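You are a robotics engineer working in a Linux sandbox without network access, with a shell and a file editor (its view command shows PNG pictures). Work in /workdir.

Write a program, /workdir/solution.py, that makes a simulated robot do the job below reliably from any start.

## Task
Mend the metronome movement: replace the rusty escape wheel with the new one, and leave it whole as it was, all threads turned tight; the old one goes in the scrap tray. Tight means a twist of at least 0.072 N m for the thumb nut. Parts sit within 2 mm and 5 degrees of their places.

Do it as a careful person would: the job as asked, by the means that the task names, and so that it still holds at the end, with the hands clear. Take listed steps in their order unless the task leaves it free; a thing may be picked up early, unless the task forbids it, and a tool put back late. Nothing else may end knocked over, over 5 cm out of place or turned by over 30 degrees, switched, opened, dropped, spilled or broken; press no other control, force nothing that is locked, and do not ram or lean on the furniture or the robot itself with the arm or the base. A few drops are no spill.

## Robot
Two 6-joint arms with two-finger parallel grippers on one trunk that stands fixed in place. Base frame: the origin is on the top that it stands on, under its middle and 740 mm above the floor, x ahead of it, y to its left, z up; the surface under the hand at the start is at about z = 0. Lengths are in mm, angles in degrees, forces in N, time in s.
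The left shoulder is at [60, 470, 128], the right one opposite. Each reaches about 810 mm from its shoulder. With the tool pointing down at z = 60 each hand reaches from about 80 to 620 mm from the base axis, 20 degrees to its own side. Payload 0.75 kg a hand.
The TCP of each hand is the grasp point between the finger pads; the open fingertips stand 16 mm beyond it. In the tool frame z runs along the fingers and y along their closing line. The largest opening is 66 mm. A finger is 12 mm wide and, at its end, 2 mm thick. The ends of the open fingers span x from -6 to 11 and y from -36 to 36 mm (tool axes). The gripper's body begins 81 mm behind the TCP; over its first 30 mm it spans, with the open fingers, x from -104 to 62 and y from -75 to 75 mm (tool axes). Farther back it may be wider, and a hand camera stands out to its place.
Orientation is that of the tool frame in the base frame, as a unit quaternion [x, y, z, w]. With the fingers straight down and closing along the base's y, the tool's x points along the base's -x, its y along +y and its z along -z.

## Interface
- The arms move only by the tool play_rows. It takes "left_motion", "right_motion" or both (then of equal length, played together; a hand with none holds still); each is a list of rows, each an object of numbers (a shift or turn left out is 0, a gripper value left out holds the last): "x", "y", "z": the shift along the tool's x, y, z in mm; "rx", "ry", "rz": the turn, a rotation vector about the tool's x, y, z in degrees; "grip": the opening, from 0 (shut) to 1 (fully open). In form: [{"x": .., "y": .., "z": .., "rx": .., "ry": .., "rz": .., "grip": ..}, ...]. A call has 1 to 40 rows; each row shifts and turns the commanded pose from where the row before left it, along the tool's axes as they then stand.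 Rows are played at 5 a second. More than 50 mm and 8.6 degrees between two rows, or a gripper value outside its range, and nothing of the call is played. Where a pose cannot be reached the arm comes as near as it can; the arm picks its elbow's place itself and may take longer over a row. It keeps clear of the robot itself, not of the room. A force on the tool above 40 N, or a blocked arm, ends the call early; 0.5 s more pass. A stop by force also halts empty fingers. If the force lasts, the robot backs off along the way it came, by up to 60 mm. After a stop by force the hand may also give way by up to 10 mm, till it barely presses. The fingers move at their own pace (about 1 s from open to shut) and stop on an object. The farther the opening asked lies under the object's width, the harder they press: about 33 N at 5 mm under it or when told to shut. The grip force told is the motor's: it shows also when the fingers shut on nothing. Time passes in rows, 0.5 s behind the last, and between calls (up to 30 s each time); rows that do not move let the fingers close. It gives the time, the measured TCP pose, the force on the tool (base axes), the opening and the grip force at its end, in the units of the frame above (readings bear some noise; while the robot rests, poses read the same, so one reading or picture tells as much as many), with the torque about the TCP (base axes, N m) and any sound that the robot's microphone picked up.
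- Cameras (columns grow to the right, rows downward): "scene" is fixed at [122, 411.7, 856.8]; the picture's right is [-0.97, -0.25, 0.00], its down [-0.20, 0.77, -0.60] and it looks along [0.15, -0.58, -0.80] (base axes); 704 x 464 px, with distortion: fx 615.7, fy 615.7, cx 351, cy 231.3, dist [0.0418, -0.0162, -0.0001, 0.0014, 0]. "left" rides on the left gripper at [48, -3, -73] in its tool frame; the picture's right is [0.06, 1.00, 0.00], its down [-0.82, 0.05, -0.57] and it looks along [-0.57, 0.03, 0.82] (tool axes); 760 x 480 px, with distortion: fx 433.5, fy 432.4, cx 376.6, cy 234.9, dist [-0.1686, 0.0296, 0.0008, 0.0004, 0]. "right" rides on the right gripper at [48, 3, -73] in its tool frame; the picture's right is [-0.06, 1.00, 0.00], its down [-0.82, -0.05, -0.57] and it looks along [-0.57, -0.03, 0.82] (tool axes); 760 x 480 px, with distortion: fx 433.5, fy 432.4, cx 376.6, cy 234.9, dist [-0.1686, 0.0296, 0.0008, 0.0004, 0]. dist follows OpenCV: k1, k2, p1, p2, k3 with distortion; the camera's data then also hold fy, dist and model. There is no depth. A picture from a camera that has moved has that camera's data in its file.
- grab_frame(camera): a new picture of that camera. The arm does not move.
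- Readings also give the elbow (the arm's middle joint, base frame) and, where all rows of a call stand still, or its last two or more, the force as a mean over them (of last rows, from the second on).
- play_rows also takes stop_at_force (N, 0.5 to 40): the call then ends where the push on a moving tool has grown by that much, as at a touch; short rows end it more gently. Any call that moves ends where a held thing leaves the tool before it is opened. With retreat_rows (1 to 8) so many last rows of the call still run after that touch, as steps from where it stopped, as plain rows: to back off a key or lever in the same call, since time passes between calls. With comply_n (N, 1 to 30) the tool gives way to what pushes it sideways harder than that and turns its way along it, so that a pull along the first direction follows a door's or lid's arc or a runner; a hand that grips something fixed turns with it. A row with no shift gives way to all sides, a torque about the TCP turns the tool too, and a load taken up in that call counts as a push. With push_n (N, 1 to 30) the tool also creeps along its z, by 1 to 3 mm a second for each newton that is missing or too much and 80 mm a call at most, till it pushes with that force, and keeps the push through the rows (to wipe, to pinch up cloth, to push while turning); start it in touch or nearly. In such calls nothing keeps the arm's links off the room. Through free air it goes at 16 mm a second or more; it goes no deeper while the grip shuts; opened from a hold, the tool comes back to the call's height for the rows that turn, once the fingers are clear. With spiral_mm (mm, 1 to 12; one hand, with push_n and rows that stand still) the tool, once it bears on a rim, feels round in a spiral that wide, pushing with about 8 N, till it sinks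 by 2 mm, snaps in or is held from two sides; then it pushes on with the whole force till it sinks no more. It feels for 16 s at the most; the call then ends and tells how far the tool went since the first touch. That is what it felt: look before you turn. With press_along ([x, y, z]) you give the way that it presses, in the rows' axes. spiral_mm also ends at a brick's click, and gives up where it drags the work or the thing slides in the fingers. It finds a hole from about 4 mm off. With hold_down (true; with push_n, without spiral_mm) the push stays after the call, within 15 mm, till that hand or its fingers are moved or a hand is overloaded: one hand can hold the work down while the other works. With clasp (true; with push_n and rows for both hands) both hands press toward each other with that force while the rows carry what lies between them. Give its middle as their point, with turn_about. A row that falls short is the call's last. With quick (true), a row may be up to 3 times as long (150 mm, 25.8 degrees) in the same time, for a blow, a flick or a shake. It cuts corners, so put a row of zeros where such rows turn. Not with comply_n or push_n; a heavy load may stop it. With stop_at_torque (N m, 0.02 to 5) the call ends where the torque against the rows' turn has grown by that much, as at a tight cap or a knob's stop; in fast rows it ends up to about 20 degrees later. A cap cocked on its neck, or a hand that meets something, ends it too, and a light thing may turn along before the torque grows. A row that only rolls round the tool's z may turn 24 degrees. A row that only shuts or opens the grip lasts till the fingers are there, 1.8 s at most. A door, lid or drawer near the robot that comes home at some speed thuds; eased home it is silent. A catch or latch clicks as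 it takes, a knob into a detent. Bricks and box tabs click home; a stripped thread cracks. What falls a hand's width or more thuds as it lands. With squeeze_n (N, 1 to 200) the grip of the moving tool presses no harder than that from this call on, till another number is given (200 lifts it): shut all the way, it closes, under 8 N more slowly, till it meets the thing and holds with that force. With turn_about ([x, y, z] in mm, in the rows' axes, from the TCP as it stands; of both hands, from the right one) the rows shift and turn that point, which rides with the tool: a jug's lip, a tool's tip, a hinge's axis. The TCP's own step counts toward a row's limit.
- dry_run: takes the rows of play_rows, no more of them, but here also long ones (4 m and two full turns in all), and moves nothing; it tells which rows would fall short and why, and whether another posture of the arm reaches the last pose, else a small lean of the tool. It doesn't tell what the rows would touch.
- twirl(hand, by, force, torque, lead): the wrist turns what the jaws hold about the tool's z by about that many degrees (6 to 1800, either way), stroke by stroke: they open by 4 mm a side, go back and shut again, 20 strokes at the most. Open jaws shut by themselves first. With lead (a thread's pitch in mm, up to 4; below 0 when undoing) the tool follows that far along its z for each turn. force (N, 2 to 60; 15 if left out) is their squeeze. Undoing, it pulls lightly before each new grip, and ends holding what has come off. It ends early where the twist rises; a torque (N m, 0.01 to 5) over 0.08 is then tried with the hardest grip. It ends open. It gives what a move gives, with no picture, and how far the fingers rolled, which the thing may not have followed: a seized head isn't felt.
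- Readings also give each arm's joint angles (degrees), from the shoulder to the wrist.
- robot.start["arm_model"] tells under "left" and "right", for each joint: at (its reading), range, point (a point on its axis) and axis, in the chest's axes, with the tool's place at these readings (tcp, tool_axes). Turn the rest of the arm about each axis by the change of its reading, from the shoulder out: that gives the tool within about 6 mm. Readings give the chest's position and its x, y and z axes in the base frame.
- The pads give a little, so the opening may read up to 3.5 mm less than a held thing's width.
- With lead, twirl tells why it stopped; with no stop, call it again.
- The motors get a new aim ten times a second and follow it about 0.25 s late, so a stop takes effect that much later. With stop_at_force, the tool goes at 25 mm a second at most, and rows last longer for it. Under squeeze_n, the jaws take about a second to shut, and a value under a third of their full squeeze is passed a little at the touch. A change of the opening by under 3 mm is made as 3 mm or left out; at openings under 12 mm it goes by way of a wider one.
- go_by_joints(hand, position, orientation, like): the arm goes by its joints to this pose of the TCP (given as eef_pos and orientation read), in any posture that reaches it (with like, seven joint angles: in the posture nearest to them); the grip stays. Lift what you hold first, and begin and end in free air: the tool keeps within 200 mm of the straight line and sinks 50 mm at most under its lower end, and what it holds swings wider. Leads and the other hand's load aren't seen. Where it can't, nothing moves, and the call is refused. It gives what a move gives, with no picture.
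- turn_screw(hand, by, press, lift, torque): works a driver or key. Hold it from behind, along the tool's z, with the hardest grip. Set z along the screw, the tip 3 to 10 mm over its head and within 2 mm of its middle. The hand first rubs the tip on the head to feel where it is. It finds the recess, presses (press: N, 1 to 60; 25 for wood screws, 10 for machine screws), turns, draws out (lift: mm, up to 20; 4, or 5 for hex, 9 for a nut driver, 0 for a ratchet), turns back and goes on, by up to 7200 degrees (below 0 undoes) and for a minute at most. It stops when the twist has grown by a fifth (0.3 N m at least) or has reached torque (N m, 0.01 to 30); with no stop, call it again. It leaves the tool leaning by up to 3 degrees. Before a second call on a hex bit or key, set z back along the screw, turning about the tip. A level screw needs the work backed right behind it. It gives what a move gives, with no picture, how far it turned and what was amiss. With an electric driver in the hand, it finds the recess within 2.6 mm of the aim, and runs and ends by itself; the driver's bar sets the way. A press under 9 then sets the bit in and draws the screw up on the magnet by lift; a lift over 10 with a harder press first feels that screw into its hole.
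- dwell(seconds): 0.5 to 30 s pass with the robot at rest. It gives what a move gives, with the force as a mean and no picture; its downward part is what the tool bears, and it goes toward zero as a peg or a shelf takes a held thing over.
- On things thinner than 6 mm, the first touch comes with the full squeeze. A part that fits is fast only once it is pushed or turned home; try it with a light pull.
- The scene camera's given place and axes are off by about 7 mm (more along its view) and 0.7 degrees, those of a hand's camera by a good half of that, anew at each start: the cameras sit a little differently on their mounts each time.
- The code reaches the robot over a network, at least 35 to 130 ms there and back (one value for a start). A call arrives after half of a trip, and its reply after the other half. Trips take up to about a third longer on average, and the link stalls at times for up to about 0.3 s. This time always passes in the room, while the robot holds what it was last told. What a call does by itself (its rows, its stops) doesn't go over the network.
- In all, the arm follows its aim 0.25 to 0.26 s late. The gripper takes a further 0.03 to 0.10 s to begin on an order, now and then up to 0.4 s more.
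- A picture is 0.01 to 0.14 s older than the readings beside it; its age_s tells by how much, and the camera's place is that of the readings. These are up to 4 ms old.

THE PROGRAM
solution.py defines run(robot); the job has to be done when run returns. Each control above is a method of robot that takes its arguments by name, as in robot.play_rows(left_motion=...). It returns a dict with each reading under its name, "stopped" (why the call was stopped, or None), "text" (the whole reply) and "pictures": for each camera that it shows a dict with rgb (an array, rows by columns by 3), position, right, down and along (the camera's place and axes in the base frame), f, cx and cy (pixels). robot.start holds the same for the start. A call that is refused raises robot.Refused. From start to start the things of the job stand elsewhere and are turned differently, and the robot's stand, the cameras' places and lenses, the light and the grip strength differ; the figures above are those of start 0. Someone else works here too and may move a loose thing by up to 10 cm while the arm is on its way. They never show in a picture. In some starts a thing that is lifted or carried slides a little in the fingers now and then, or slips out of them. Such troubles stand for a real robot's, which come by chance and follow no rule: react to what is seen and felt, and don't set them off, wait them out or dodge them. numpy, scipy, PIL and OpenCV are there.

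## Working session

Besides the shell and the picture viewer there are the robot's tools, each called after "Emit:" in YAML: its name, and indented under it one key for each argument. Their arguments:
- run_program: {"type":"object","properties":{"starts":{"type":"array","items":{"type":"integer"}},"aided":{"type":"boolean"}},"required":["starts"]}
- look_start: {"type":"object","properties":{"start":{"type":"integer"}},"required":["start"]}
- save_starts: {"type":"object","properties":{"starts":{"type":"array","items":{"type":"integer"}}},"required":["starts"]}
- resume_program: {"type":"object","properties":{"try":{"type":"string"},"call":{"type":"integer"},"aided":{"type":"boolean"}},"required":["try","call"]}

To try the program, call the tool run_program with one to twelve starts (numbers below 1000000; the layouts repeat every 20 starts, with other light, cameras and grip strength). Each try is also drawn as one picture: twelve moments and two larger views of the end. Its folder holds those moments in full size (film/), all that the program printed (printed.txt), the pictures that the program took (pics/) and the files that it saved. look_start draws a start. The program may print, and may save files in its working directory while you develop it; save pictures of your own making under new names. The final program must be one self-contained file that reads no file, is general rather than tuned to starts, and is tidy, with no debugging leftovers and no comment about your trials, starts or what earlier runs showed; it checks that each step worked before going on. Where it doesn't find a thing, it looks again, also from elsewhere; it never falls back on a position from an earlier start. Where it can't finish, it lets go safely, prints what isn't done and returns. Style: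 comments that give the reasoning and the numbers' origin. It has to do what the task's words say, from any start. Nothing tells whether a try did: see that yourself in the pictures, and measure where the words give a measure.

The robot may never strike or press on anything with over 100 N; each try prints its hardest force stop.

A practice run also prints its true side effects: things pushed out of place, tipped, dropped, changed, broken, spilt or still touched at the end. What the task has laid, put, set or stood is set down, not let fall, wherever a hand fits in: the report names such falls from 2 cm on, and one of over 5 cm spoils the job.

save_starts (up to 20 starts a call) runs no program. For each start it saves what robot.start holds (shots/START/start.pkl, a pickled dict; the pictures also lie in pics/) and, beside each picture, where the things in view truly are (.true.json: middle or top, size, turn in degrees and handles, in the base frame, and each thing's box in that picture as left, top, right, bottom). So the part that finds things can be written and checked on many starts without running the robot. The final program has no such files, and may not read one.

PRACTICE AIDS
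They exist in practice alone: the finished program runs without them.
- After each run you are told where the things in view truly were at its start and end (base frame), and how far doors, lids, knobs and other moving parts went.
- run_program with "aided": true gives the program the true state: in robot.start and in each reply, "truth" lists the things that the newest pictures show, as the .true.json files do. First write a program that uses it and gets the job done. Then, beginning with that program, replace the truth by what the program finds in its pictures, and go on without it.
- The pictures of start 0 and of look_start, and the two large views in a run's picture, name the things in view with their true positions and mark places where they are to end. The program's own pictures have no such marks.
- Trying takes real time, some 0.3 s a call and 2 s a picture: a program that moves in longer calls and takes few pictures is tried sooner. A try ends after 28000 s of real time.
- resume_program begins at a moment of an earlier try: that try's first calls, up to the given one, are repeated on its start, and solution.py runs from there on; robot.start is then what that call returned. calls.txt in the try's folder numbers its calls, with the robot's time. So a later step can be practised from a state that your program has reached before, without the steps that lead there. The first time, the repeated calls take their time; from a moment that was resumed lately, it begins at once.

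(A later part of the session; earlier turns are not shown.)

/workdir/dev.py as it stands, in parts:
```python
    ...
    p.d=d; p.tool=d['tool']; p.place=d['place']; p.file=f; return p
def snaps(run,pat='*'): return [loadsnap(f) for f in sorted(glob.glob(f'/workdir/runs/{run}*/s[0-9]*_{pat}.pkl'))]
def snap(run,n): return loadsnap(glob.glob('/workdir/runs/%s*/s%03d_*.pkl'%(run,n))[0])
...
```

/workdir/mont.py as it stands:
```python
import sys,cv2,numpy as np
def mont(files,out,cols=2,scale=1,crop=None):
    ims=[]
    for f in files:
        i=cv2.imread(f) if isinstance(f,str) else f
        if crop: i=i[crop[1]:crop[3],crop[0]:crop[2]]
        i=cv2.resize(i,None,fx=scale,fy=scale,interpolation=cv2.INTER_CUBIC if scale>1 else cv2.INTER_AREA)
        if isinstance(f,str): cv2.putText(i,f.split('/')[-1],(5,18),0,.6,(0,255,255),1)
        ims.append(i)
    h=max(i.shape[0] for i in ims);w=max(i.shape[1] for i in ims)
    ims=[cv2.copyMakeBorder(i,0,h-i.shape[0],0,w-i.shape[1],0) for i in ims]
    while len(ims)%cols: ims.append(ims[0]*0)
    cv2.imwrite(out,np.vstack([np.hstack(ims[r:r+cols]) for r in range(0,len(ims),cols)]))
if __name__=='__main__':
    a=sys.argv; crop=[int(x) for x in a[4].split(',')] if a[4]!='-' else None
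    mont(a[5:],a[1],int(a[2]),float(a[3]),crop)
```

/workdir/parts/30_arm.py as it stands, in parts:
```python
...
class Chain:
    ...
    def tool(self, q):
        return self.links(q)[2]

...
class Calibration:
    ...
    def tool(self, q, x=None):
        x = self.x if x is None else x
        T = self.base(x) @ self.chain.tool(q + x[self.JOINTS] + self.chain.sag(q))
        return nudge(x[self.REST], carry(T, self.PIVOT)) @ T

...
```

Emit:
run_program:
  starts: [0,1,2,5,6,9,10,11,13,14,17,19]
  aided: true

```text
start 0: the program ran to its end; ended at 104 s after 36 calls; force stops 0; side effects: none; picture: runs/026_start0/film.png
truly, at the start (base frame, mm): spring barrel middle [300.0, -10.0, 45.0], turned -90.0 degrees; new wheel middle [181.0, -59.0, 12.0], turned -10.0 degrees; front plate middle [300.0, -30.0, 66.0], turned -90.0 degrees; thumb nut middle [279.0, 8.0, 66.0], turned -90.0 degrees; thumb nut middle [321.0, 8.0, 66.0], turned -90.0 degrees; thumb nut middle [281.0, -69.0, 66.0], turned -90.0 degrees; rusty escape wheel middle [304.0, -49.0, 45.0], turned -90.0 degrees; scrap tray top [380.0, -165.0, 17.0], turned -90.0 degrees; metronome case middle [387.0, -292.0, 58.0], turned 0.0 degrees; scrap tray middle [380.0, -165.0, 23.0], turned -90.0 degrees; movement frame middle [300.0, -30.0, 41.0], turned -90.0 degrees; metronome workboard middle [335.0, -30.0, 13.0], turned -90.0 degrees; metronome leaflet middle [613.0, -16.0, 133.0], turned -89.0 degrees
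truly, at the end (base frame, mm): spring barrel middle [300.0, -10.0, 45.0], turned -90.0 degrees; centre wheel middle [294.0, -33.0, 45.0], turned -90.0 degrees; new wheel middle [181.0, -59.0, 12.0], turned -10.0 degrees; front plate middle [300.0, -30.0, 66.0], turned -90.0 degrees; thumb nut middle [279.0, 8.0, 66.0], turned -90.0 degrees; thumb nut middle [321.0, 8.0, 66.0], turned -90.0 degrees; thumb nut middle [281.0, -69.0, 66.0], turned -90.0 degrees; rusty escape wheel middle [304.0, -49.0, 45.0], turned -90.0 degrees; scrap tray top [380.0, -165.0, 17.0], turned -90.0 degrees; movement frame middle [300.0, -30.0, 41.0], turned -90.0 degrees; metronome workboard middle [335.0, -30.0, 13.0], turned -90.0 degrees; scrap tray middle [380.0, -165.0, 23.0], turned -90.0 degrees; metronome case middle [387.0, -292.0, 58.0], turned 0.0 degrees; metronome leaflet middle [613.0, -16.0, 133.0], turned -89.0 degrees

start 1: the program crashed; ended at 106 s after 33 calls; force stops 0; side effects: none; picture: runs/026_start1/film.png
truly, at the start (base frame, mm): spring barrel middle [300.0, 90.0, 45.0], turned -90.0 degrees; new wheel middle [180.0, -83.0, 12.0], turned 123.0 degrees; front plate middle [300.0, 70.0, 66.0], turned -90.0 degrees; thumb nut middle [279.0, 108.0, 66.0], turned -90.0 degrees; thumb nut middle [321.0, 108.0, 66.0], turned -90.0 degrees; thumb nut middle [281.0, 31.0, 66.0], turned -90.0 degrees; rusty escape wheel middle [304.0, 51.0, 45.0], turned -90.0 degrees; scrap tray top [380.0, -65.0, 17.0], turned -90.0 degrees; metronome case middle [388.0, -192.0, 58.0], turned 0.0 degrees; scrap tray middle [380.0, -65.0, 23.0], turned -90.0 degrees; movement frame middle [300.0, 70.0, 41.0], turned -90.0 degrees; metronome workboard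 middle [335.0, 70.0, 13.0], turned -90.0 degrees; metronome leaflet middle [612.0, 12.0, 133.0], turned -93.0 degrees
truly, at the end (base frame, mm): spring barrel middle [300.0, 90.0, 45.0], turned -90.0 degrees; new wheel middle [180.0, -83.0, 12.0], turned 123.0 degrees; front plate middle [300.0, 70.0, 66.0], turned -90.0 degrees; thumb nut middle [279.0, 108.0, 66.0], turned -90.0 degrees; thumb nut middle [321.0, 108.0, 66.0], turned -90.0 degrees; thumb nut middle [281.0, 31.0, 66.0], turned -90.0 degrees; rusty escape wheel middle [304.0, 51.0, 45.0], turned -90.0 degrees; scrap tray top [380.0, -65.0, 17.0], turned -90.0 degrees; movement frame middle [300.0, 70.0, 41.0], turned -90.0 degrees; metronome workboard middle [335.0, 70.0, 13.0], turned -90.0 degrees; metronome case middle [388.0, -192.0, 58.0], turned 0.0 degrees; scrap tray middle [380.0, -65.0, 23.0], turned -90.0 degrees; teal t-shirt middle [308.0, -581.0, 32.0], its own corners (two of the hem, then the upper outer ends) [[229.0, -585.0, 1.0], [301.0, -577.0, 1.0], [358.0, -679.0, 1.0], [253.0, -504.0, 1.0]], the middle of its top edge [392.0, -603.0, 5.0], 20% lying open; metronome leaflet middle [612.0, 12.0, 133.0], turned -93.0 degrees
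Traceback (most recent call last):
  File "solution.py", line 860, in run
    if T is not None: arm.move(T,200); snap(s,arm.look(),'wheel')
                      ~~~~~~~~^^^^^^^
  File "solution.py", line 743, in move
    return self.play(aims + aims[-1:] + [path[-1] + self.friction.middle], grip, **options)
           ~~~~~~~~~^^^^^^^^^^^^^^^^^^^^^^^^^^^^^^^^^^^^^^^^^^^^^^^^^^^^^^^^^^^^^^^^^^^^^^^
  File "solution.py", line 710, in play
    if not self.send(rows, **options):
           ~~~~~~~~~^^^^^^^^^^^^^^^^^
  File "solution.py", line 696, in send
    self.read(self.robot.play_rows(**{f"{self.side}_motion": rows}, **options))
              ~~~~~~~~~~~~~~~~~~~~^^^^^^^^^^^^^^^^^^^^^^^^^^^^^^^^^^^^^^^^^^^^
Refused: row 1 steps farther than a row can; nothing moved

start 2: the program ran to its end; ended at 123 s after 38 calls; force stops 0; side effects: none; picture: runs/026_start2/film.png
truly, at the start (base frame, mm): spring barrel middle [300.0, 90.0, 45.0], turned -90.0 degrees; new wheel middle [215.0, -92.0, 25.0], turned 103.0 degrees; front plate middle [300.0, 70.0, 66.0], turned -90.0 degrees; thumb nut middle [279.0, 108.0, 66.0], turned -90.0 degrees; thumb nut middle [321.0, 108.0, 66.0], turned -90.0 degrees; thumb nut middle [281.0, 31.0, 66.0], turned -90.0 degrees; rusty escape wheel middle [304.0, 51.0, 45.0], turned -90.0 degrees; scrap tray top [385.0, -43.0, 17.0], turned -179.0 degrees; metronome case middle [388.0, -192.0, 58.0], turned 0.0 degrees; movement frame middle [300.0, 70.0, 41.0], turned -90.0 degrees; metronome workboard middle [335.0, 70.0, 13.0], turned -90.0 degrees; scrap tray middle [385.0, -43.0, 23.0], turned -179.0 degrees; metronome leaflet middle [616.0, 73.0, 133.0], turned -89.0 degrees
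truly, at the end (base frame, mm): spring barrel middle [300.0, 90.0, 45.0], turned -90.0 degrees; new wheel middle [215.0, -92.0, 25.0], turned 103.0 degrees; front plate middle [300.0, 70.0, 66.0], turned -90.0 degrees; thumb nut middle [279.0, 108.0, 66.0], turned -90.0 degrees; thumb nut middle [321.0, 108.0, 66.0], turned -90.0 degrees; thumb nut middle [281.0, 31.0, 66.0], turned -90.0 degrees; scrap tray top [385.0, -43.0, 17.0], turned -179.0 degrees; metronome case middle [388.0, -192.0, 58.0], turned 0.0 degrees; scrap tray middle [385.0, -43.0, 23.0], turned -179.0 degrees; movement frame middle [300.0, 70.0, 41.0], turned -90.0 degrees; metronome workboard middle [335.0, 70.0, 13.0], turned -90.0 degrees; teal t-shirt middle [308.0, -581.0, 32.0], its own corners (two of the hem, then the upper outer ends) [[229.0, -585.0, 1.0], [301.0, -577.0, 1.0], [358.0, -679.0, 1.0], [253.0, -504.0, 1.0]], the middle of its top edge [392.0, -603.0, 5.0], 20% lying open; metronome leaflet middle [616.0, 73.0, 133.0], turned -89.0 degrees

start 5: the program ran to its end; ended at 98 s after 35 calls; force stops 0; side effects: none; picture: runs/026_start5/film.png
truly, at the start (base frame, mm): spring barrel middle [300.0, 90.0, 45.0], turned -90.0 degrees; centre wheel middle [294.0, 67.0, 45.0], turned -90.0 degrees; new wheel middle [187.0, -89.0, 25.0], turned -33.0 degrees; front plate middle [300.0, 70.0, 66.0], turned -90.0 degrees; thumb nut middle [279.0, 108.0, 66.0], turned -90.0 degrees; thumb nut middle [321.0, 108.0, 66.0], turned -90.0 degrees; thumb nut middle [281.0, 31.0, 66.0], turned -90.0 degrees; rusty escape wheel middle [304.0, 51.0, 45.0], turned -90.0 degrees; scrap tray top [380.0, -65.0, 17.0], turned -90.0 degrees; metronome case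 middle [388.0, -192.0, 58.0], turned 0.0 degrees; scrap tray middle [380.0, -65.0, 23.0], turned -90.0 degrees; movement frame middle [300.0, 70.0, 41.0], turned -90.0 degrees; metronome workboard middle [335.0, 70.0, 13.0], turned -90.0 degrees; metronome leaflet middle [608.0, 103.0, 133.0], turned -92.0 degrees
truly, at the end (base frame, mm): spring barrel middle [300.0, 90.0, 45.0], turned -90.0 degrees; centre wheel middle [294.0, 67.0, 45.0], turned -90.0 degrees; new wheel middle [187.0, -89.0, 25.0], turned -33.0 degrees; front plate middle [300.0, 70.0, 66.0], turned -90.0 degrees; thumb nut middle [279.0, 108.0, 66.0], turned -90.0 degrees; thumb nut middle [321.0, 108.0, 66.0], turned -90.0 degrees; thumb nut middle [281.0, 31.0, 66.0], turned -90.0 degrees; scrap tray top [380.0, -65.0, 17.0], turned -90.0 degrees; metronome case middle [388.0, -192.0, 58.0], turned 0.0 degrees; movement frame middle [300.0, 70.0, 41.0], turned -90.0 degrees; scrap tray middle [380.0, -65.0, 23.0], turned -90.0 degrees; metronome workboard middle [335.0, 70.0, 13.0], turned -90.0 degrees; teal t-shirt middle [308.0, -581.0, 32.0], its own corners (two of the hem, then the upper outer ends) [[229.0, -585.0, 1.0], [301.0, -577.0, 1.0], [358.0, -679.0, 1.0], [253.0, -504.0, 1.0]], the middle of its top edge [392.0, -603.0, 5.0], 20% lying open; metronome leaflet middle [608.0, 103.0, 133.0], turned -92.0 degrees

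start 6: the program crashed; ended at 94 s after 36 calls; force stops 0; side effects: none; picture: runs/026_start6/film.png
truly, at the start (base frame, mm): spring barrel middle [300.0, 90.0, 45.0], turned -90.0 degrees; centre wheel middle [294.0, 67.0, 45.0], turned -90.0 degrees; new wheel middle [173.0, -85.0, 8.0], turned -16.0 degrees; front plate middle [300.0, 70.0, 66.0], turned -90.0 degrees; thumb nut middle [279.0, 108.0, 66.0], turned -90.0 degrees; thumb nut middle [321.0, 108.0, 66.0], turned -90.0 degrees; thumb nut middle [281.0, 31.0, 66.0], turned -90.0 degrees; rusty escape wheel middle [304.0, 51.0, 45.0], turned -90.0 degrees; scrap tray top [380.0, -65.0, 17.0], turned -90.0 degrees; metronome case middle [388.0, -192.0, 58.0], turned 0.0 degrees; scrap tray middle [380.0, -65.0, 23.0], turned -90.0 degrees; movement frame middle [300.0, 70.0, 41.0], turned -90.0 degrees; metronome workboard middle [335.0, 70.0, 13.0], turned -90.0 degrees; metronome leaflet middle [607.0, 10.0, 133.0], turned -93.0 degrees
truly, at the end (base frame, mm): spring barrel middle [300.0, 90.0, 45.0], turned -90.0 degrees; centre wheel middle [294.0, 67.0, 45.0], turned -90.0 degrees; new wheel middle [173.0, -85.0, 8.0], turned -16.0 degrees; front plate middle [300.0, 70.0, 66.0], turned -90.0 degrees; thumb nut middle [279.0, 108.0, 66.0], turned -90.0 degrees; thumb nut middle [321.0, 108.0, 66.0], turned -90.0 degrees; thumb nut middle [281.0, 31.0, 66.0], turned -90.0 degrees; scrap tray top [380.0, -65.0, 17.0], turned -90.0 degrees; movement frame middle [300.0, 70.0, 41.0], turned -90.0 degrees; metronome workboard middle [335.0, 70.0, 13.0], turned -90.0 degrees; scrap tray middle [380.0, -65.0, 23.0], turned -90.0 degrees; metronome case middle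 [388.0, -192.0, 58.0], turned 0.0 degrees; teal t-shirt middle [308.0, -581.0, 32.0], its own corners (two of the hem, then the upper outer ends) [[229.0, -585.0, 1.0], [301.0, -577.0, 1.0], [358.0, -679.0, 1.0], [253.0, -504.0, 1.0]], the middle of its top edge [392.0, -603.0, 5.0], 20% lying open; metronome leaflet middle [607.0, 10.0, 133.0], turned -93.0 degrees
Traceback (most recent call last):
  File "solution.py", line 860, in run
    if T is not None: arm.move(T,200); snap(s,arm.look(),'wheel')
                      ~~~~~~~~^^^^^^^
  File "solution.py", line 743, in move
    return self.play(aims + aims[-1:] + [path[-1] + self.friction.middle], grip, **options)
           ~~~~~~~~~^^^^^^^^^^^^^^^^^^^^^^^^^^^^^^^^^^^^^^^^^^^^^^^^^^^^^^^^^^^^^^^^^^^^^^^
  File "solution.py", line 710, in play
    if not self.send(rows, **options):
           ~~~~~~~~~^^^^^^^^^^^^^^^^^
  File "solution.py", line 696, in send
    self.read(self.robot.play_rows(**{f"{self.side}_motion": rows}, **options))
              ~~~~~~~~~~~~~~~~~~~~^^^^^^^^^^^^^^^^^^^^^^^^^^^^^^^^^^^^^^^^^^^^
Refused: row 1 steps farther than a row can; nothing moved

start 9: the program crashed; ended at 83 s after 29 calls; force stops 0; side effects: none; picture: runs/026_start9/film.png
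truly, at the start (base frame, mm): spring barrel middle [300.0, 140.0, 45.0], turned -90.0 degrees; centre wheel middle [294.0, 117.0, 45.0], turned -90.0 degrees; new wheel middle [279.0, 31.0, 25.0], turned 66.0 degrees; front plate middle [300.0, 120.0, 66.0], turned -90.0 degrees; thumb nut middle [279.0, 158.0, 66.0], turned -90.0 degrees; thumb nut middle [321.0, 158.0, 66.0], turned -90.0 degrees; thumb nut middle [281.0, 81.0, 66.0], turned -90.0 degrees; rusty escape wheel middle [304.0, 101.0, 45.0], turned -90.0 degrees; scrap tray top [364.0, -12.0, 17.0], turned 12.0 degrees; metronome case middle [387.0, -142.0, 58.0], turned 0.0 degrees; scrap tray middle [364.0, -12.0, 23.0], turned 12.0 degrees; movement frame middle [300.0, 120.0, 41.0], turned -90.0 degrees; metronome workboard middle [335.0, 120.0, 13.0], turned -90.0 degrees; metronome leaflet middle [612.0, 48.0, 133.0], turned -89.0 degrees
truly, at the end (base frame, mm): spring barrel middle [300.0, 140.0, 45.0], turned -90.0 degrees; centre wheel middle [294.0, 117.0, 45.0], turned -90.0 degrees; new wheel middle [279.0, 31.0, 25.0], turned 66.0 degrees; front plate middle [300.0, 120.0, 66.0], turned -90.0 degrees; thumb nut middle [279.0, 158.0, 66.0], turned -90.0 degrees; thumb nut middle [321.0, 158.0, 66.0], turned -90.0 degrees; thumb nut middle [281.0, 81.0, 66.0], turned -90.0 degrees; scrap tray top [364.0, -12.0, 17.0], turned 12.0 degrees; movement frame middle [300.0, 120.0, 41.0], turned -90.0 degrees; metronome case middle [387.0, -142.0, 58.0], turned 0.0 degrees; teal t-shirt middle [308.0, -531.0, 32.0], its own corners (two of the hem, then the upper outer ends) [[229.0, -535.0, 1.0], [301.0, -527.0, 1.0], [357.0, -629.0, 1.0], [253.0, -454.0, 1.0]], the middle of its top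 edge [392.0, -553.0, 5.0], 20% lying open; metronome workboard middle [335.0, 120.0, 13.0], turned -90.0 degrees; scrap tray middle [364.0, -12.0, 23.0], turned 12.0 degrees
Traceback (most recent call last):
  File "solution.py", line 860, in run
    if T is not None: arm.move(T,200); snap(s,arm.look(),'wheel')
                      ~~~~~~~~^^^^^^^
  File "solution.py", line 743, in move
    return self.play(aims + aims[-1:] + [path[-1] + self.friction.middle], grip, **options)
           ~~~~~~~~~^^^^^^^^^^^^^^^^^^^^^^^^^^^^^^^^^^^^^^^^^^^^^^^^^^^^^^^^^^^^^^^^^^^^^^^
  File "solution.py", line 710, in play
    if not self.send(rows, **options):
           ~~~~~~~~~^^^^^^^^^^^^^^^^^
  File "solution.py", line 696, in send
    self.read(self.robot.play_rows(**{f"{self.side}_motion": rows}, **options))
              ~~~~~~~~~~~~~~~~~~~~^^^^^^^^^^^^^^^^^^^^^^^^^^^^^^^^^^^^^^^^^^^^
Refused: row 1 steps farther than a row can; nothing moved

start 10: the program crashed; ended at 116 s after 33 calls; force stops 0; side effects: none; picture: runs/026_start10/film.png
truly, at the start (base frame, mm): spring barrel middle [300.0, 40.0, 45.0], turned -90.0 degrees; centre wheel middle [294.0, 17.0, 45.0], turned -90.0 degrees; new wheel middle [241.0, -146.0, 25.0], turned -86.0 degrees; front plate middle [300.0, 20.0, 66.0], turned -90.0 degrees; thumb nut middle [279.0, 58.0, 66.0], turned -90.0 degrees; thumb nut middle [321.0, 58.0, 66.0], turned -90.0 degrees; thumb nut middle [281.0, -19.0, 66.0], turned -90.0 degrees; rusty escape wheel middle [304.0, 1.0, 45.0], turned -90.0 degrees; scrap tray top [405.0, 55.0, 17.0], turned -96.0 degrees; metronome case middle [388.0, -242.0, 58.0], turned 0.0 degrees; movement frame middle [300.0, 20.0, 41.0], turned -90.0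 degrees; scrap tray middle [405.0, 55.0, 23.0], turned -96.0 degrees; metronome workboard middle [335.0, 20.0, 13.0], turned -90.0 degrees; metronome leaflet middle [604.0, 59.0, 133.0], turned -92.0 degrees
truly, at the end (base frame, mm): spring barrel middle [300.0, 40.0, 45.0], turned -90.0 degrees; centre wheel middle [294.0, 17.0, 45.0], turned -90.0 degrees; new wheel middle [241.0, -146.0, 25.0], turned -86.0 degrees; front plate middle [300.0, 20.0, 66.0], turned -90.0 degrees; thumb nut middle [279.0, 58.0, 66.0], turned -90.0 degrees; thumb nut middle [321.0, 58.0, 66.0], turned -90.0 degrees; thumb nut middle [281.0, -19.0, 66.0], turned -90.0 degrees; scrap tray top [405.0, 55.0, 17.0], turned -96.0 degrees; movement frame middle [300.0, 20.0, 41.0], turned -90.0 degrees; metronome case middle [388.0, -242.0, 58.0], turned 0.0 degrees; metronome workboard middle [335.0, 20.0, 13.0], turned -90.0 degrees; scrap tray middle [405.0, 55.0, 23.0], turned -96.0 degrees; teal t-shirt middle [308.0, -631.0, 32.0], its own corners (two of the hem, then the upper outer ends) [[229.0, -635.0, 1.0], [301.0, -627.0, 1.0], [358.0, -729.0, 1.0], [253.0, -554.0, 1.0]], the middle of its top edge [392.0, -653.0, 5.0], 20% lying open; metronome leaflet middle [604.0, 59.0, 133.0], turned -92.0 degrees
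Traceback (most recent call last):
  File "solution.py", line 855, in run
    if T is not None: arm.move(T,200); snap(s,arm.look(),'survey')
                      ~~~~~~~~^^^^^^^
  File "solution.py", line 743, in move
    return self.play(aims + aims[-1:] + [path[-1] + self.friction.middle], grip, **options)
           ~~~~~~~~~^^^^^^^^^^^^^^^^^^^^^^^^^^^^^^^^^^^^^^^^^^^^^^^^^^^^^^^^^^^^^^^^^^^^^^^
  File "solution.py", line 710, in play
    if not self.send(rows, **options):
           ~~~~~~~~~^^^^^^^^^^^^^^^^^
  File "solution.py", line 696, in send
    self.read(self.robot.play_rows(**{f"{self.side}_motion": rows}, **options))
              ~~~~~~~~~~~~~~~~~~~~^^^^^^^^^^^^^^^^^^^^^^^^^^^^^^^^^^^^^^^^^^^^
Refused: row 1 steps farther than a row can; nothing moved

start 11: the program crashed; ended at 99 s after 29 calls; force stops 0; side effects: none; picture: runs/026_start11/film.png
truly, at the start (base frame, mm): spring barrel middle [300.0, 40.0, 45.0], turned -90.0 degrees; centre wheel middle [294.0, 17.0, 45.0], turned -90.0 degrees; new wheel middle [283.0, -69.0, 25.0], turned 100.0 degrees; front plate middle [300.0, 20.0, 66.0], turned -90.0 degrees; thumb nut middle [279.0, 58.0, 66.0], turned -90.0 degrees; thumb nut middle [321.0, 58.0, 66.0], turned -90.0 degrees; thumb nut middle [281.0, -19.0, 66.0], turned -90.0 degrees; rusty escape wheel middle [304.0, 1.0, 45.0], turned -90.0 degrees; scrap tray top [380.0, -115.0, 17.0], turned -90.0 degrees; metronome case middle [388.0, -242.0, 58.0], turned 0.0 degrees; scrap tray middle [380.0, -115.0, 23.0], turned -90.0 degrees; movement frame middle [300.0, 20.0, 41.0], turned -90.0 degrees; metronome workboard middle [335.0, 20.0, 13.0], turned -90.0 degrees; metronome leaflet middle [599.0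, 35.0, 133.0], turned -90.0 degrees
truly, at the end (base frame, mm): spring barrel middle [300.0, 40.0, 45.0], turned -90.0 degrees; centre wheel middle [294.0, 17.0, 45.0], turned -90.0 degrees; new wheel middle [283.0, -69.0, 25.0], turned 100.0 degrees; front plate middle [300.0, 20.0, 66.0], turned -90.0 degrees; thumb nut middle [279.0, 58.0, 66.0], turned -90.0 degrees; thumb nut middle [321.0, 58.0, 66.0], turned -90.0 degrees; thumb nut middle [281.0, -19.0, 66.0], turned -90.0 degrees; rusty escape wheel middle [304.0, 1.0, 45.0], turned -90.0 degrees; scrap tray top [380.0, -115.0, 17.0], turned -90.0 degrees; movement frame middle [300.0, 20.0, 41.0], turned -90.0 degrees; metronome workboard middle [335.0, 20.0, 13.0], turned -90.0 degrees; metronome case middle [388.0, -242.0, 58.0], turned 0.0 degrees; scrap tray middle [380.0, -115.0, 23.0], turned -90.0 degrees; metronome leaflet middle [599.0, 35.0, 133.0], turned -90.0 degrees; teal t-shirt middle [308.0, -631.0, 32.0], its own corners (two of the hem, then the upper outer ends) [[229.0, -635.0, 1.0], [301.0, -627.0, 1.0], [358.0, -729.0, 1.0], [253.0, -554.0, 1.0]], the middle of its top edge [392.0, -653.0, 5.0], 20% lying open
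Traceback (most recent call last):
  File "solution.py", line 855, in run
    if T is not None: arm.move(T,200); snap(s,arm.look(),'survey')
                      ~~~~~~~~^^^^^^^
  File "solution.py", line 743, in move
    return self.play(aims + aims[-1:] + [path[-1] + self.friction.middle], grip, **options)
           ~~~~~~~~~^^^^^^^^^^^^^^^^^^^^^^^^^^^^^^^^^^^^^^^^^^^^^^^^^^^^^^^^^^^^^^^^^^^^^^^
  File "solution.py", line 710, in play
    if not self.send(rows, **options):
           ~~~~~~~~~^^^^^^^^^^^^^^^^^
  File "solution.py", line 696, in send
    self.read(self.robot.play_rows(**{f"{self.side}_motion": rows}, **options))
              ~~~~~~~~~~~~~~~~~~~~^^^^^^^^^^^^^^^^^^^^^^^^^^^^^^^^^^^^^^^^^^^^
Refused: row 1 steps farther than a row can; nothing moved

start 13: the program crashed; ended at 116 s after 31 calls; force stops 0; side effects: none; picture: runs/026_start13/film.png
truly, at the start (base frame, mm): spring barrel middle [300.0, 90.0, 45.0], turned -90.0 degrees; centre wheel middle [294.0, 67.0, 45.0], turned -90.0 degrees; new wheel middle [249.0, -49.0, 25.0], turned 103.0 degrees; front plate middle [300.0, 70.0, 66.0], turned -90.0 degrees; thumb nut middle [279.0, 108.0, 66.0], turned -90.0 degrees; thumb nut middle [321.0, 108.0, 66.0], turned -90.0 degrees; thumb nut middle [281.0, 31.0, 66.0], turned -90.0 degrees; rusty escape wheel middle [304.0, 51.0, 45.0], turned -90.0 degrees; scrap tray top [367.0, -69.0, 17.0], turned -174.0 degrees; movement frame middle [300.0, 70.0, 41.0], turned -90.0 degrees; metronome case middle [388.0, -192.0, 58.0], turned 0.0 degrees; metronome workboard middle [335.0, 70.0, 13.0], turned -90.0 degrees; scrap tray middle [367.0, -69.0, 23.0], turned -174.0 degrees; metronome leaflet middle [612.0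, 156.0, 133.0], turned -88.0 degrees
truly, at the end (base frame, mm): spring barrel middle [300.0, 90.0, 45.0], turned -90.0 degrees; centre wheel middle [294.0, 67.0, 45.0], turned -90.0 degrees; new wheel middle [249.0, -49.0, 25.0], turned 103.0 degrees; front plate middle [300.0, 70.0, 66.0], turned -90.0 degrees; thumb nut middle [279.0, 108.0, 66.0], turned -90.0 degrees; thumb nut middle [321.0, 108.0, 66.0], turned -90.0 degrees; thumb nut middle [281.0, 31.0, 66.0], turned -90.0 degrees; rusty escape wheel middle [304.0, 51.0, 45.0], turned -90.0 degrees; scrap tray top [367.0, -69.0, 17.0], turned -174.0 degrees; movement frame middle [300.0, 70.0, 41.0], turned -90.0 degrees; metronome workboard middle [335.0, 70.0, 13.0], turned -90.0 degrees; metronome case middle [388.0, -192.0, 58.0], turned 0.0 degrees; scrap tray middle [367.0, -69.0, 23.0], turned -174.0 degrees; teal t-shirt middle [308.0, -581.0, 32.0], its own corners (two of the hem, then the upper outer ends) [[229.0, -585.0, 1.0], [301.0, -577.0, 1.0], [358.0, -679.0, 1.0], [253.0, -504.0, 1.0]], the middle of its top edge [392.0, -603.0, 5.0], 20% lying open; metronome leaflet middle [612.0, 156.0, 133.0], turned -88.0 degrees
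Traceback (most recent call last):
  File "solution.py", line 855, in run
    if T is not None: arm.move(T,200); snap(s,arm.look(),'survey')
                      ~~~~~~~~^^^^^^^
  File "solution.py", line 743, in move
    return self.play(aims + aims[-1:] + [path[-1] + self.friction.middle], grip, **options)
           ~~~~~~~~~^^^^^^^^^^^^^^^^^^^^^^^^^^^^^^^^^^^^^^^^^^^^^^^^^^^^^^^^^^^^^^^^^^^^^^^
  File "solution.py", line 710, in play
    if not self.send(rows, **options):
           ~~~~~~~~~^^^^^^^^^^^^^^^^^
  File "solution.py", line 696, in send
    self.read(self.robot.play_rows(**{f"{self.side}_motion": rows}, **options))
              ~~~~~~~~~~~~~~~~~~~~^^^^^^^^^^^^^^^^^^^^^^^^^^^^^^^^^^^^^^^^^^^^
Refused: row 1 steps farther than a row can; nothing moved

start 14: the program crashed; ended at 119 s after 33 calls; force stops 0; side effects: none; picture: runs/026_start14/film.png
truly, at the start (base frame, mm): spring barrel middle [300.0, 90.0, 45.0], turned -90.0 degrees; centre wheel middle [294.0, 67.0, 45.0], turned -90.0 degrees; new wheel middle [198.0, -80.0, 25.0], turned -76.0 degrees; front plate middle [300.0, 70.0, 66.0], turned -90.0 degrees; thumb nut middle [279.0, 108.0, 66.0], turned -90.0 degrees; thumb nut middle [321.0, 108.0, 66.0], turned -90.0 degrees; thumb nut middle [281.0, 31.0, 66.0], turned -90.0 degrees; rusty escape wheel middle [304.0, 51.0, 45.0], turned -90.0 degrees; scrap tray top [380.0, -65.0, 17.0], turned -90.0 degrees; metronome case middle [387.0, -192.0, 58.0], turned 0.0 degrees; scrap tray middle [380.0, -65.0, 23.0], turned -90.0 degrees; movement frame middle [300.0, 70.0, 41.0], turned -90.0 degrees; metronome workboard middle [335.0, 70.0, 13.0], turned -90.0 degrees; metronome leaflet middle [606.0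, 72.0, 133.0], turned -89.0 degrees
truly, at the end (base frame, mm): spring barrel middle [300.0, 90.0, 45.0], turned -90.0 degrees; centre wheel middle [294.0, 67.0, 45.0], turned -90.0 degrees; new wheel middle [198.0, -80.0, 25.0], turned -76.0 degrees; front plate middle [300.0, 70.0, 66.0], turned -90.0 degrees; thumb nut middle [279.0, 108.0, 66.0], turned -90.0 degrees; thumb nut middle [321.0, 108.0, 66.0], turned -90.0 degrees; thumb nut middle [281.0, 31.0, 66.0], turned -90.0 degrees; rusty escape wheel middle [304.0, 51.0, 45.0], turned -90.0 degrees; scrap tray top [380.0, -65.0, 17.0], turned -90.0 degrees; movement frame middle [300.0, 70.0, 41.0], turned -90.0 degrees; metronome case middle [387.0, -192.0, 58.0], turned 0.0 degrees; metronome workboard middle [335.0, 70.0, 13.0], turned -90.0 degrees; teal t-shirt middle [308.0, -581.0, 32.0], its own corners (two of the hem, then the upper outer ends) [[229.0, -585.0, 1.0], [301.0, -577.0, 1.0], [357.0, -679.0, 1.0], [253.0, -504.0, 1.0]], the middle of its top edge [392.0, -603.0, 5.0], 20% lying open; scrap tray middle [380.0, -65.0, 23.0], turned -90.0 degrees; metronome leaflet middle [606.0, 72.0, 133.0], turned -89.0 degrees
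Traceback (most recent call last):
  File "solution.py", line 855, in run
    if T is not None: arm.move(T,200); snap(s,arm.look(),'survey')
                      ~~~~~~~~^^^^^^^
  File "solution.py", line 743, in move
    return self.play(aims + aims[-1:] + [path[-1] + self.friction.middle], grip, **options)
           ~~~~~~~~~^^^^^^^^^^^^^^^^^^^^^^^^^^^^^^^^^^^^^^^^^^^^^^^^^^^^^^^^^^^^^^^^^^^^^^^
  File "solution.py", line 710, in play
    if not self.send(rows, **options):
           ~~~~~~~~~^^^^^^^^^^^^^^^^^
  File "solution.py", line 696, in send
    self.read(self.robot.play_rows(**{f"{self.side}_motion": rows}, **options))
              ~~~~~~~~~~~~~~~~~~~~^^^^^^^^^^^^^^^^^^^^^^^^^^^^^^^^^^^^^^^^^^^^
Refused: row 1 steps farther than a row can; nothing moved

start 17: the program crashed; ended at 94 s after 30 calls; force stops 0; side effects: none; picture: runs/026_start17/film.png
truly, at the start (base frame, mm): spring barrel middle [300.0, -10.0, 45.0], turned -90.0 degrees; centre wheel middle [294.0, -33.0, 45.0], turned -90.0 degrees; new wheel middle [243.0, -151.0, 25.0], turned -89.0 degrees; front plate middle [300.0, -30.0, 66.0], turned -90.0 degrees; thumb nut middle [279.0, 8.0, 66.0], turned -90.0 degrees; thumb nut middle [321.0, 8.0, 66.0], turned -90.0 degrees; thumb nut middle [281.0, -69.0, 66.0], turned -90.0 degrees; rusty escape wheel middle [304.0, -49.0, 45.0], turned -90.0 degrees; scrap tray top [362.0, -159.0, 17.0], turned 177.0 degrees; movement frame middle [300.0, -30.0, 41.0], turned -90.0 degrees; metronome workboard middle [335.0, -30.0, 13.0], turned -90.0 degrees; metronome case middle [388.0, -292.0, 58.0], turned 0.0 degrees; scrap tray middle [362.0, -159.0, 23.0], turned 177.0 degrees; metronome leaflet middle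 [612.0, -46.0, 133.0], turned -88.0 degrees
truly, at the end (base frame, mm): spring barrel middle [300.0, -10.0, 45.0], turned -90.0 degrees; centre wheel middle [294.0, -33.0, 45.0], turned -90.0 degrees; new wheel middle [243.0, -151.0, 25.0], turned -89.0 degrees; front plate middle [300.0, -30.0, 66.0], turned -90.0 degrees; thumb nut middle [279.0, 8.0, 66.0], turned -90.0 degrees; thumb nut middle [321.0, 8.0, 66.0], turned -90.0 degrees; thumb nut middle [281.0, -69.0, 66.0], turned -90.0 degrees; rusty escape wheel middle [304.0, -49.0, 45.0], turned -90.0 degrees; scrap tray top [362.0, -159.0, 17.0], turned 177.0 degrees; movement frame middle [300.0, -30.0, 41.0], turned -90.0 degrees; metronome workboard middle [335.0, -30.0, 13.0], turned -90.0 degrees; scrap tray middle [362.0, -159.0, 23.0], turned 177.0 degrees; metronome case middle [388.0, -292.0, 58.0], turned 0.0 degrees; metronome leaflet middle [612.0, -46.0, 133.0], turned -88.0 degrees; white plug middle [295.0, 621.0, 6.0], turned 165.0 degrees; white plug middle [255.0, 621.0, 6.0], turned 121.0 degrees
Traceback (most recent call last):
  File "solution.py", line 855, in run
    if T is not None: arm.move(T,200); snap(s,arm.look(),'survey')
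                      ~~~~~~~~^^^^^^^
  File "solution.py", line 743, in move
    return self.play(aims + aims[-1:] + [path[-1] + self.friction.middle], grip, **options)
           ~~~~~~~~~^^^^^^^^^^^^^^^^^^^^^^^^^^^^^^^^^^^^^^^^^^^^^^^^^^^^^^^^^^^^^^^^^^^^^^^
  File "solution.py", line 710, in play
    if not self.send(rows, **options):
           ~~~~~~~~~^^^^^^^^^^^^^^^^^
  File "solution.py", line 696, in send
    self.read(self.robot.play_rows(**{f"{self.side}_motion": rows}, **options))
              ~~~~~~~~~~~~~~~~~~~~^^^^^^^^^^^^^^^^^^^^^^^^^^^^^^^^^^^^^^^^^^^^
Refused: row 1 steps farther than a row can; nothing moved

start 19: the program crashed; ended at 119 s after 33 calls; force stops 0; side effects: none; picture: runs/026_start19/film.png
truly, at the start (base frame, mm): spring barrel middle [300.0, 90.0, 45.0], turned -90.0 degrees; centre wheel middle [294.0, 67.0, 45.0], turned -90.0 degrees; new wheel middle [205.0, 33.0, 25.0], turned 127.0 degrees; front plate middle [300.0, 70.0, 66.0], turned -90.0 degrees; thumb nut middle [279.0, 108.0, 66.0], turned -90.0 degrees; thumb nut middle [321.0, 108.0, 66.0], turned -90.0 degrees; thumb nut middle [281.0, 31.0, 66.0], turned -90.0 degrees; rusty escape wheel middle [304.0, 51.0, 45.0], turned -90.0 degrees; scrap tray top [380.0, -65.0, 17.0], turned -90.0 degrees; movement frame middle [300.0, 70.0, 41.0], turned -90.0 degrees; metronome workboard middle [335.0, 70.0, 13.0], turned -90.0 degrees; metronome case middle [387.0, -192.0, 58.0], turned 0.0 degrees; scrap tray middle [380.0, -65.0, 23.0], turned -90.0 degrees; metronome leaflet middle [618.0, 66.0, 133.0], turned -90.0 degrees
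truly, at the end (base frame, mm): spring barrel middle [300.0, 90.0, 45.0], turned -90.0 degrees; centre wheel middle [294.0, 67.0, 45.0], turned -90.0 degrees; new wheel middle [205.0, 33.0, 25.0], turned 127.0 degrees; front plate middle [300.0, 70.0, 66.0], turned -90.0 degrees; thumb nut middle [279.0, 108.0, 66.0], turned -90.0 degrees; thumb nut middle [321.0, 108.0, 66.0], turned -90.0 degrees; thumb nut middle [281.0, 31.0, 66.0], turned -90.0 degrees; scrap tray top [380.0, -65.0, 17.0], turned -90.0 degrees; movement frame middle [300.0, 70.0, 41.0], turned -90.0 degrees; metronome case middle [387.0, -192.0, 58.0], turned 0.0 degrees; metronome workboard middle [335.0, 70.0, 13.0], turned -90.0 degrees; teal t-shirt middle [308.0, -581.0, 32.0], its own corners (two of the hem, then the upper outer ends) [[229.0, -585.0, 1.0], [301.0, -577.0, 1.0], [357.0, -679.0, 1.0], [253.0, -504.0, 1.0]], the middle of its top edge [392.0, -603.0, 5.0], 20% lying open; scrap tray middle [380.0, -65.0, 23.0], turned -90.0 degrees; metronome leaflet middle [618.0, 66.0, 133.0], turned -90.0 degrees
Traceback (most recent call last):
  File "solution.py", line 855, in run
    if T is not None: arm.move(T,200); snap(s,arm.look(),'survey')
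                      ~~~~~~~~^^^^^^^
  File "solution.py", line 743, in move
    return self.play(aims + aims[-1:] + [path[-1] + self.friction.middle], grip, **options)
           ~~~~~~~~~^^^^^^^^^^^^^^^^^^^^^^^^^^^^^^^^^^^^^^^^^^^^^^^^^^^^^^^^^^^^^^^^^^^^^^^
  File "solution.py", line 710, in play
    if not self.send(rows, **options):
           ~~~~~~~~~^^^^^^^^^^^^^^^^^
  File "solution.py", line 696, in send
    self.read(self.robot.play_rows(**{f"{self.side}_motion": rows}, **options))
              ~~~~~~~~~~~~~~~~~~~~^^^^^^^^^^^^^^^^^^^^^^^^^^^^^^^^^^^^^^^^^^^^
Refused: row 1 steps farther than a row can; nothing moved
```

```bash
cd /workdir && for s in 1 9 17; do tail -6 runs/026_start$s/log.txt | cut -c1-250; done; cat > v.py <<'E'
from dev import *
for s in (1,9,17):
    P=snaps('026_start%d/'%s)
    for p in P: print(s,p.file[-16:],p.d['q'],p.tool[:3,3],p.tool[:3,2])
E
sed -i "s#runs/{run}\*/s#runs/{run if run[-1]!=\"/\" else run[:-1]}{\"*\" if run[-1]!=\"/\" else \"\"}/s#" dev.py; python v.py; grep -h -E "seat|sight" runs/026_start*/log.txt | awk '{print $1,$2}' | sort | head -5
```

```text
play left 8 t 99.9 pos [180.58 103.52 164.53] w 66.0 None
snap 10 survey
play left 10 t 102.8 pos [255.01 268.3  153.6 ] w 66.0 None
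snap 11 survey
play left 15 t 105.3 pos [220.75 144.26 135.93] w 66.0 None
snap 12 wheel
play left 8 t 78.7 pos [272.98 125.33 168.49] w 65.9 None
snap 9 survey
play left 8 t 81.0 pos [163.23 145.62 166.82] w 65.9 None
snap 10 survey
play left 10 t 83.0 pos [145.65 273.1  180.1 ] w 65.9 None
snap 11 survey
play right 8 t 75.1 pos [ 175.65 -282.61  162.48] w 65.9 None
snap 10 survey
play right 40 t 84.0 pos [ 229.72 -198.82  162.72] w 65.9 None
play right 40 t 92.8 pos [305.23 -82.69 167.12] w 65.9 None
play right 14 t 93.8 pos [305.71 -80.63 167.26] w 65.9 None
snap 11 survey
1 1/s001_first.pkl [  63.2   -32.12  146.59  -44.29    6.98 -148.49] [227.46 177.13 190.98] [ 0.47 -0.73 -0.49]
1 1/s002_first.pkl [  78.12  -53.03  161.99  -57.38   11.5  -133.99] [146.29 224.81 174.19] [ 0.35 -0.84 -0.42]
1 tart1/s003_m.pkl [ 58.83  22.8   73.59   1.11  83.8  108.92] [299.29  66.97 148.2 ] [-0.02 -0.01 -1.  ]
1 tart1/s004_m.pkl [57.97 23.77 77.6   1.79 80.11 18.83] [308.33  71.61 117.88] [-0.  0. -1.]
1 tart1/s005_m.pkl [ 57.98  23.65  78.27   1.66  79.93 -72.02] [307.66  74.4  115.77] [-0.01  0.01 -1.  ]
1 tart1/s006_m.pkl [ 52.61   8.82 101.67  13.69  53.59 -11.92] [304.39  95.65 121.09] [ 0.05 -0.34 -0.94]
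1 tart1/s007_m.pkl [ 64.59  24.    78.41 -10.8   80.42  57.01] [297.29  66.58 116.48] [ 0.18  0.11 -0.98]
1 /s008_survey.pkl [  61.03  -34.4   153.15  -74.48    3.59 -119.89] [219.99 196.87 165.96] [ 0.46 -0.74 -0.49]
1 /s009_survey.pkl [ 59.35  -6.02 129.8   17.92  -3.19 147.52] [293.31  84.77 165.36] [ 0.46 -0.73 -0.5 ]
1 /s010_survey.pkl [ 72.49 -18.14 141.78  20.99  -2.9  144.69] [180.58 103.52 164.53] [ 0.28 -0.82 -0.5 ]
1 /s011_survey.pkl [ 48.94 -42.68 163.18  35.08  -6.39 132.08] [255.01 268.3  153.6 ] [ 0.65 -0.64 -0.41]
1 1/s012_wheel.pkl [ 64.12 -18.83 145.41  27.9   -0.4  140.5 ] [220.75 144.26 135.93] [ 0.37 -0.73 -0.58]
9 9/s001_first.pkl [  62.85  -32.37  146.96  -41.2     6.81 -151.6 ] [227.19 179.13 189.24] [ 0.47 -0.73 -0.5 ]
9 9/s002_first.pkl [  76.43  -53.32  161.88  -52.99   10.58 -139.  ] [149.51 225.89 175.75] [ 0.35 -0.84 -0.42]
9 tart9/s003_m.pkl [ 55.41  14.55  86.4    0.59  79.57 109.69] [300.04 118.27 146.74] [-0.01  0.   -1.  ]
9 tart9/s004_m.pkl [56.52 16.24 90.33 -2.58 74.74 20.13] [295.24 114.87 116.23] [-0.    0.01 -1.  ]
9 tart9/s005_m.pkl [ 56.73  15.91  90.28  -2.38  74.09 -70.2 ] [293.44 111.59 119.02] [-0.   -0.01 -1.  ]
9 tart9/s006_m.pkl [ 50.4    2.08 111.48  10.29  50.5  -12.81] [289.89 137.31 119.43] [ 0.05 -0.33 -0.94]
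9 tart9/s007_m.pkl [ 63.85  16.89  90.71 -15.42  74.63  61.08] [284.49 107.31 114.1 ] [ 0.18  0.12 -0.98]
9 /s008_survey.pkl [  62.47  -46.96  158.2   -34.99    9.81 -160.19] [202.14 237.24 168.92] [ 0.48 -0.73 -0.49]
9 /s009_survey.pkl [  59.38  -14.08  137.81 -152.02    4.7   -43.72] [272.98 125.33 168.49] [ 0.48 -0.73 -0.5 ]
9 /s010_survey.pkl [  74.19  -27.8   148.9  -110.2     3.49  -85.8 ] [163.23 145.62 166.82] [ 0.29 -0.82 -0.5 ]
9 /s011_survey.pkl [ 113.09  -63.71  164.03  -71.88   57.01 -107.9 ] [145.65 273.1  180.1 ] [ 0.53 -0.75 -0.4 ]
17 7/s001_first.pkl [ 49.96 -31.71 146.71  54.18   8.11 137.78] [ 258.82 -197.22  188.82] [ 0.46  0.73 -0.5 ]
17 7/s002_first.pkl [ 55.92 -48.66 154.52  35.11  17.42 154.91] [ 183.68 -225.18  189.05] [ 0.33  0.8  -0.5 ]
17 art17/s003_m.pkl [  61.52   30.31   61.57   -1.1    88.87 -109.1 ] [301.85 -32.34 147.31] [ 0.01 -0.02 -1.  ]
17 art17/s004_m.pkl [ 61.72  30.32  67.69   0.2   81.   -19.22] [296.51 -32.44 112.81] [-0.   -0.01 -1.  ]
17 art17/s005_m.pkl [61.36 29.96 66.9   0.79 81.52 69.49] [298.97 -31.9  120.03] [-0. -0. -1.]
17 art17/s006_m.pkl [ 66.7   14.11  94.38 -11.5   53.36  10.29] [278.36 -49.48 118.93] [ 0.27  0.2  -0.94]
17 art17/s007_m.pkl [ 55.22  30.41  67.85  13.11  81.26 -58.39] [309.03 -37.78 115.92] [-0.18  0.11 -0.98]
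17 /s008_survey.pkl [ 56.19 -25.94 147.57 123.91   3.69  69.01] [ 243.6  -170.67  167.41] [ 0.43  0.76 -0.49]
17 /s009_survey.pkl [ 38.47 -38.56 155.28  71.28   6.87 120.88] [ 277.15 -263.04  165.01] [ 0.59  0.64 -0.49]
17 /s010_survey.pkl [ 43.09 -65.3  163.86  39.41  26.19 149.91] [ 175.65 -282.61  162.48] [ 0.4   0.77 -0.5 ]
17 /s011_survey.pkl [  57.93   -4.35  128.47 -175.29    5.29   25.01] [305.71 -80.63 167.26] [ 0.47  0.74 -0.47]
seat 0.602
seat 0.634
seat 0.661
seat 0.951
seat 0.958
```

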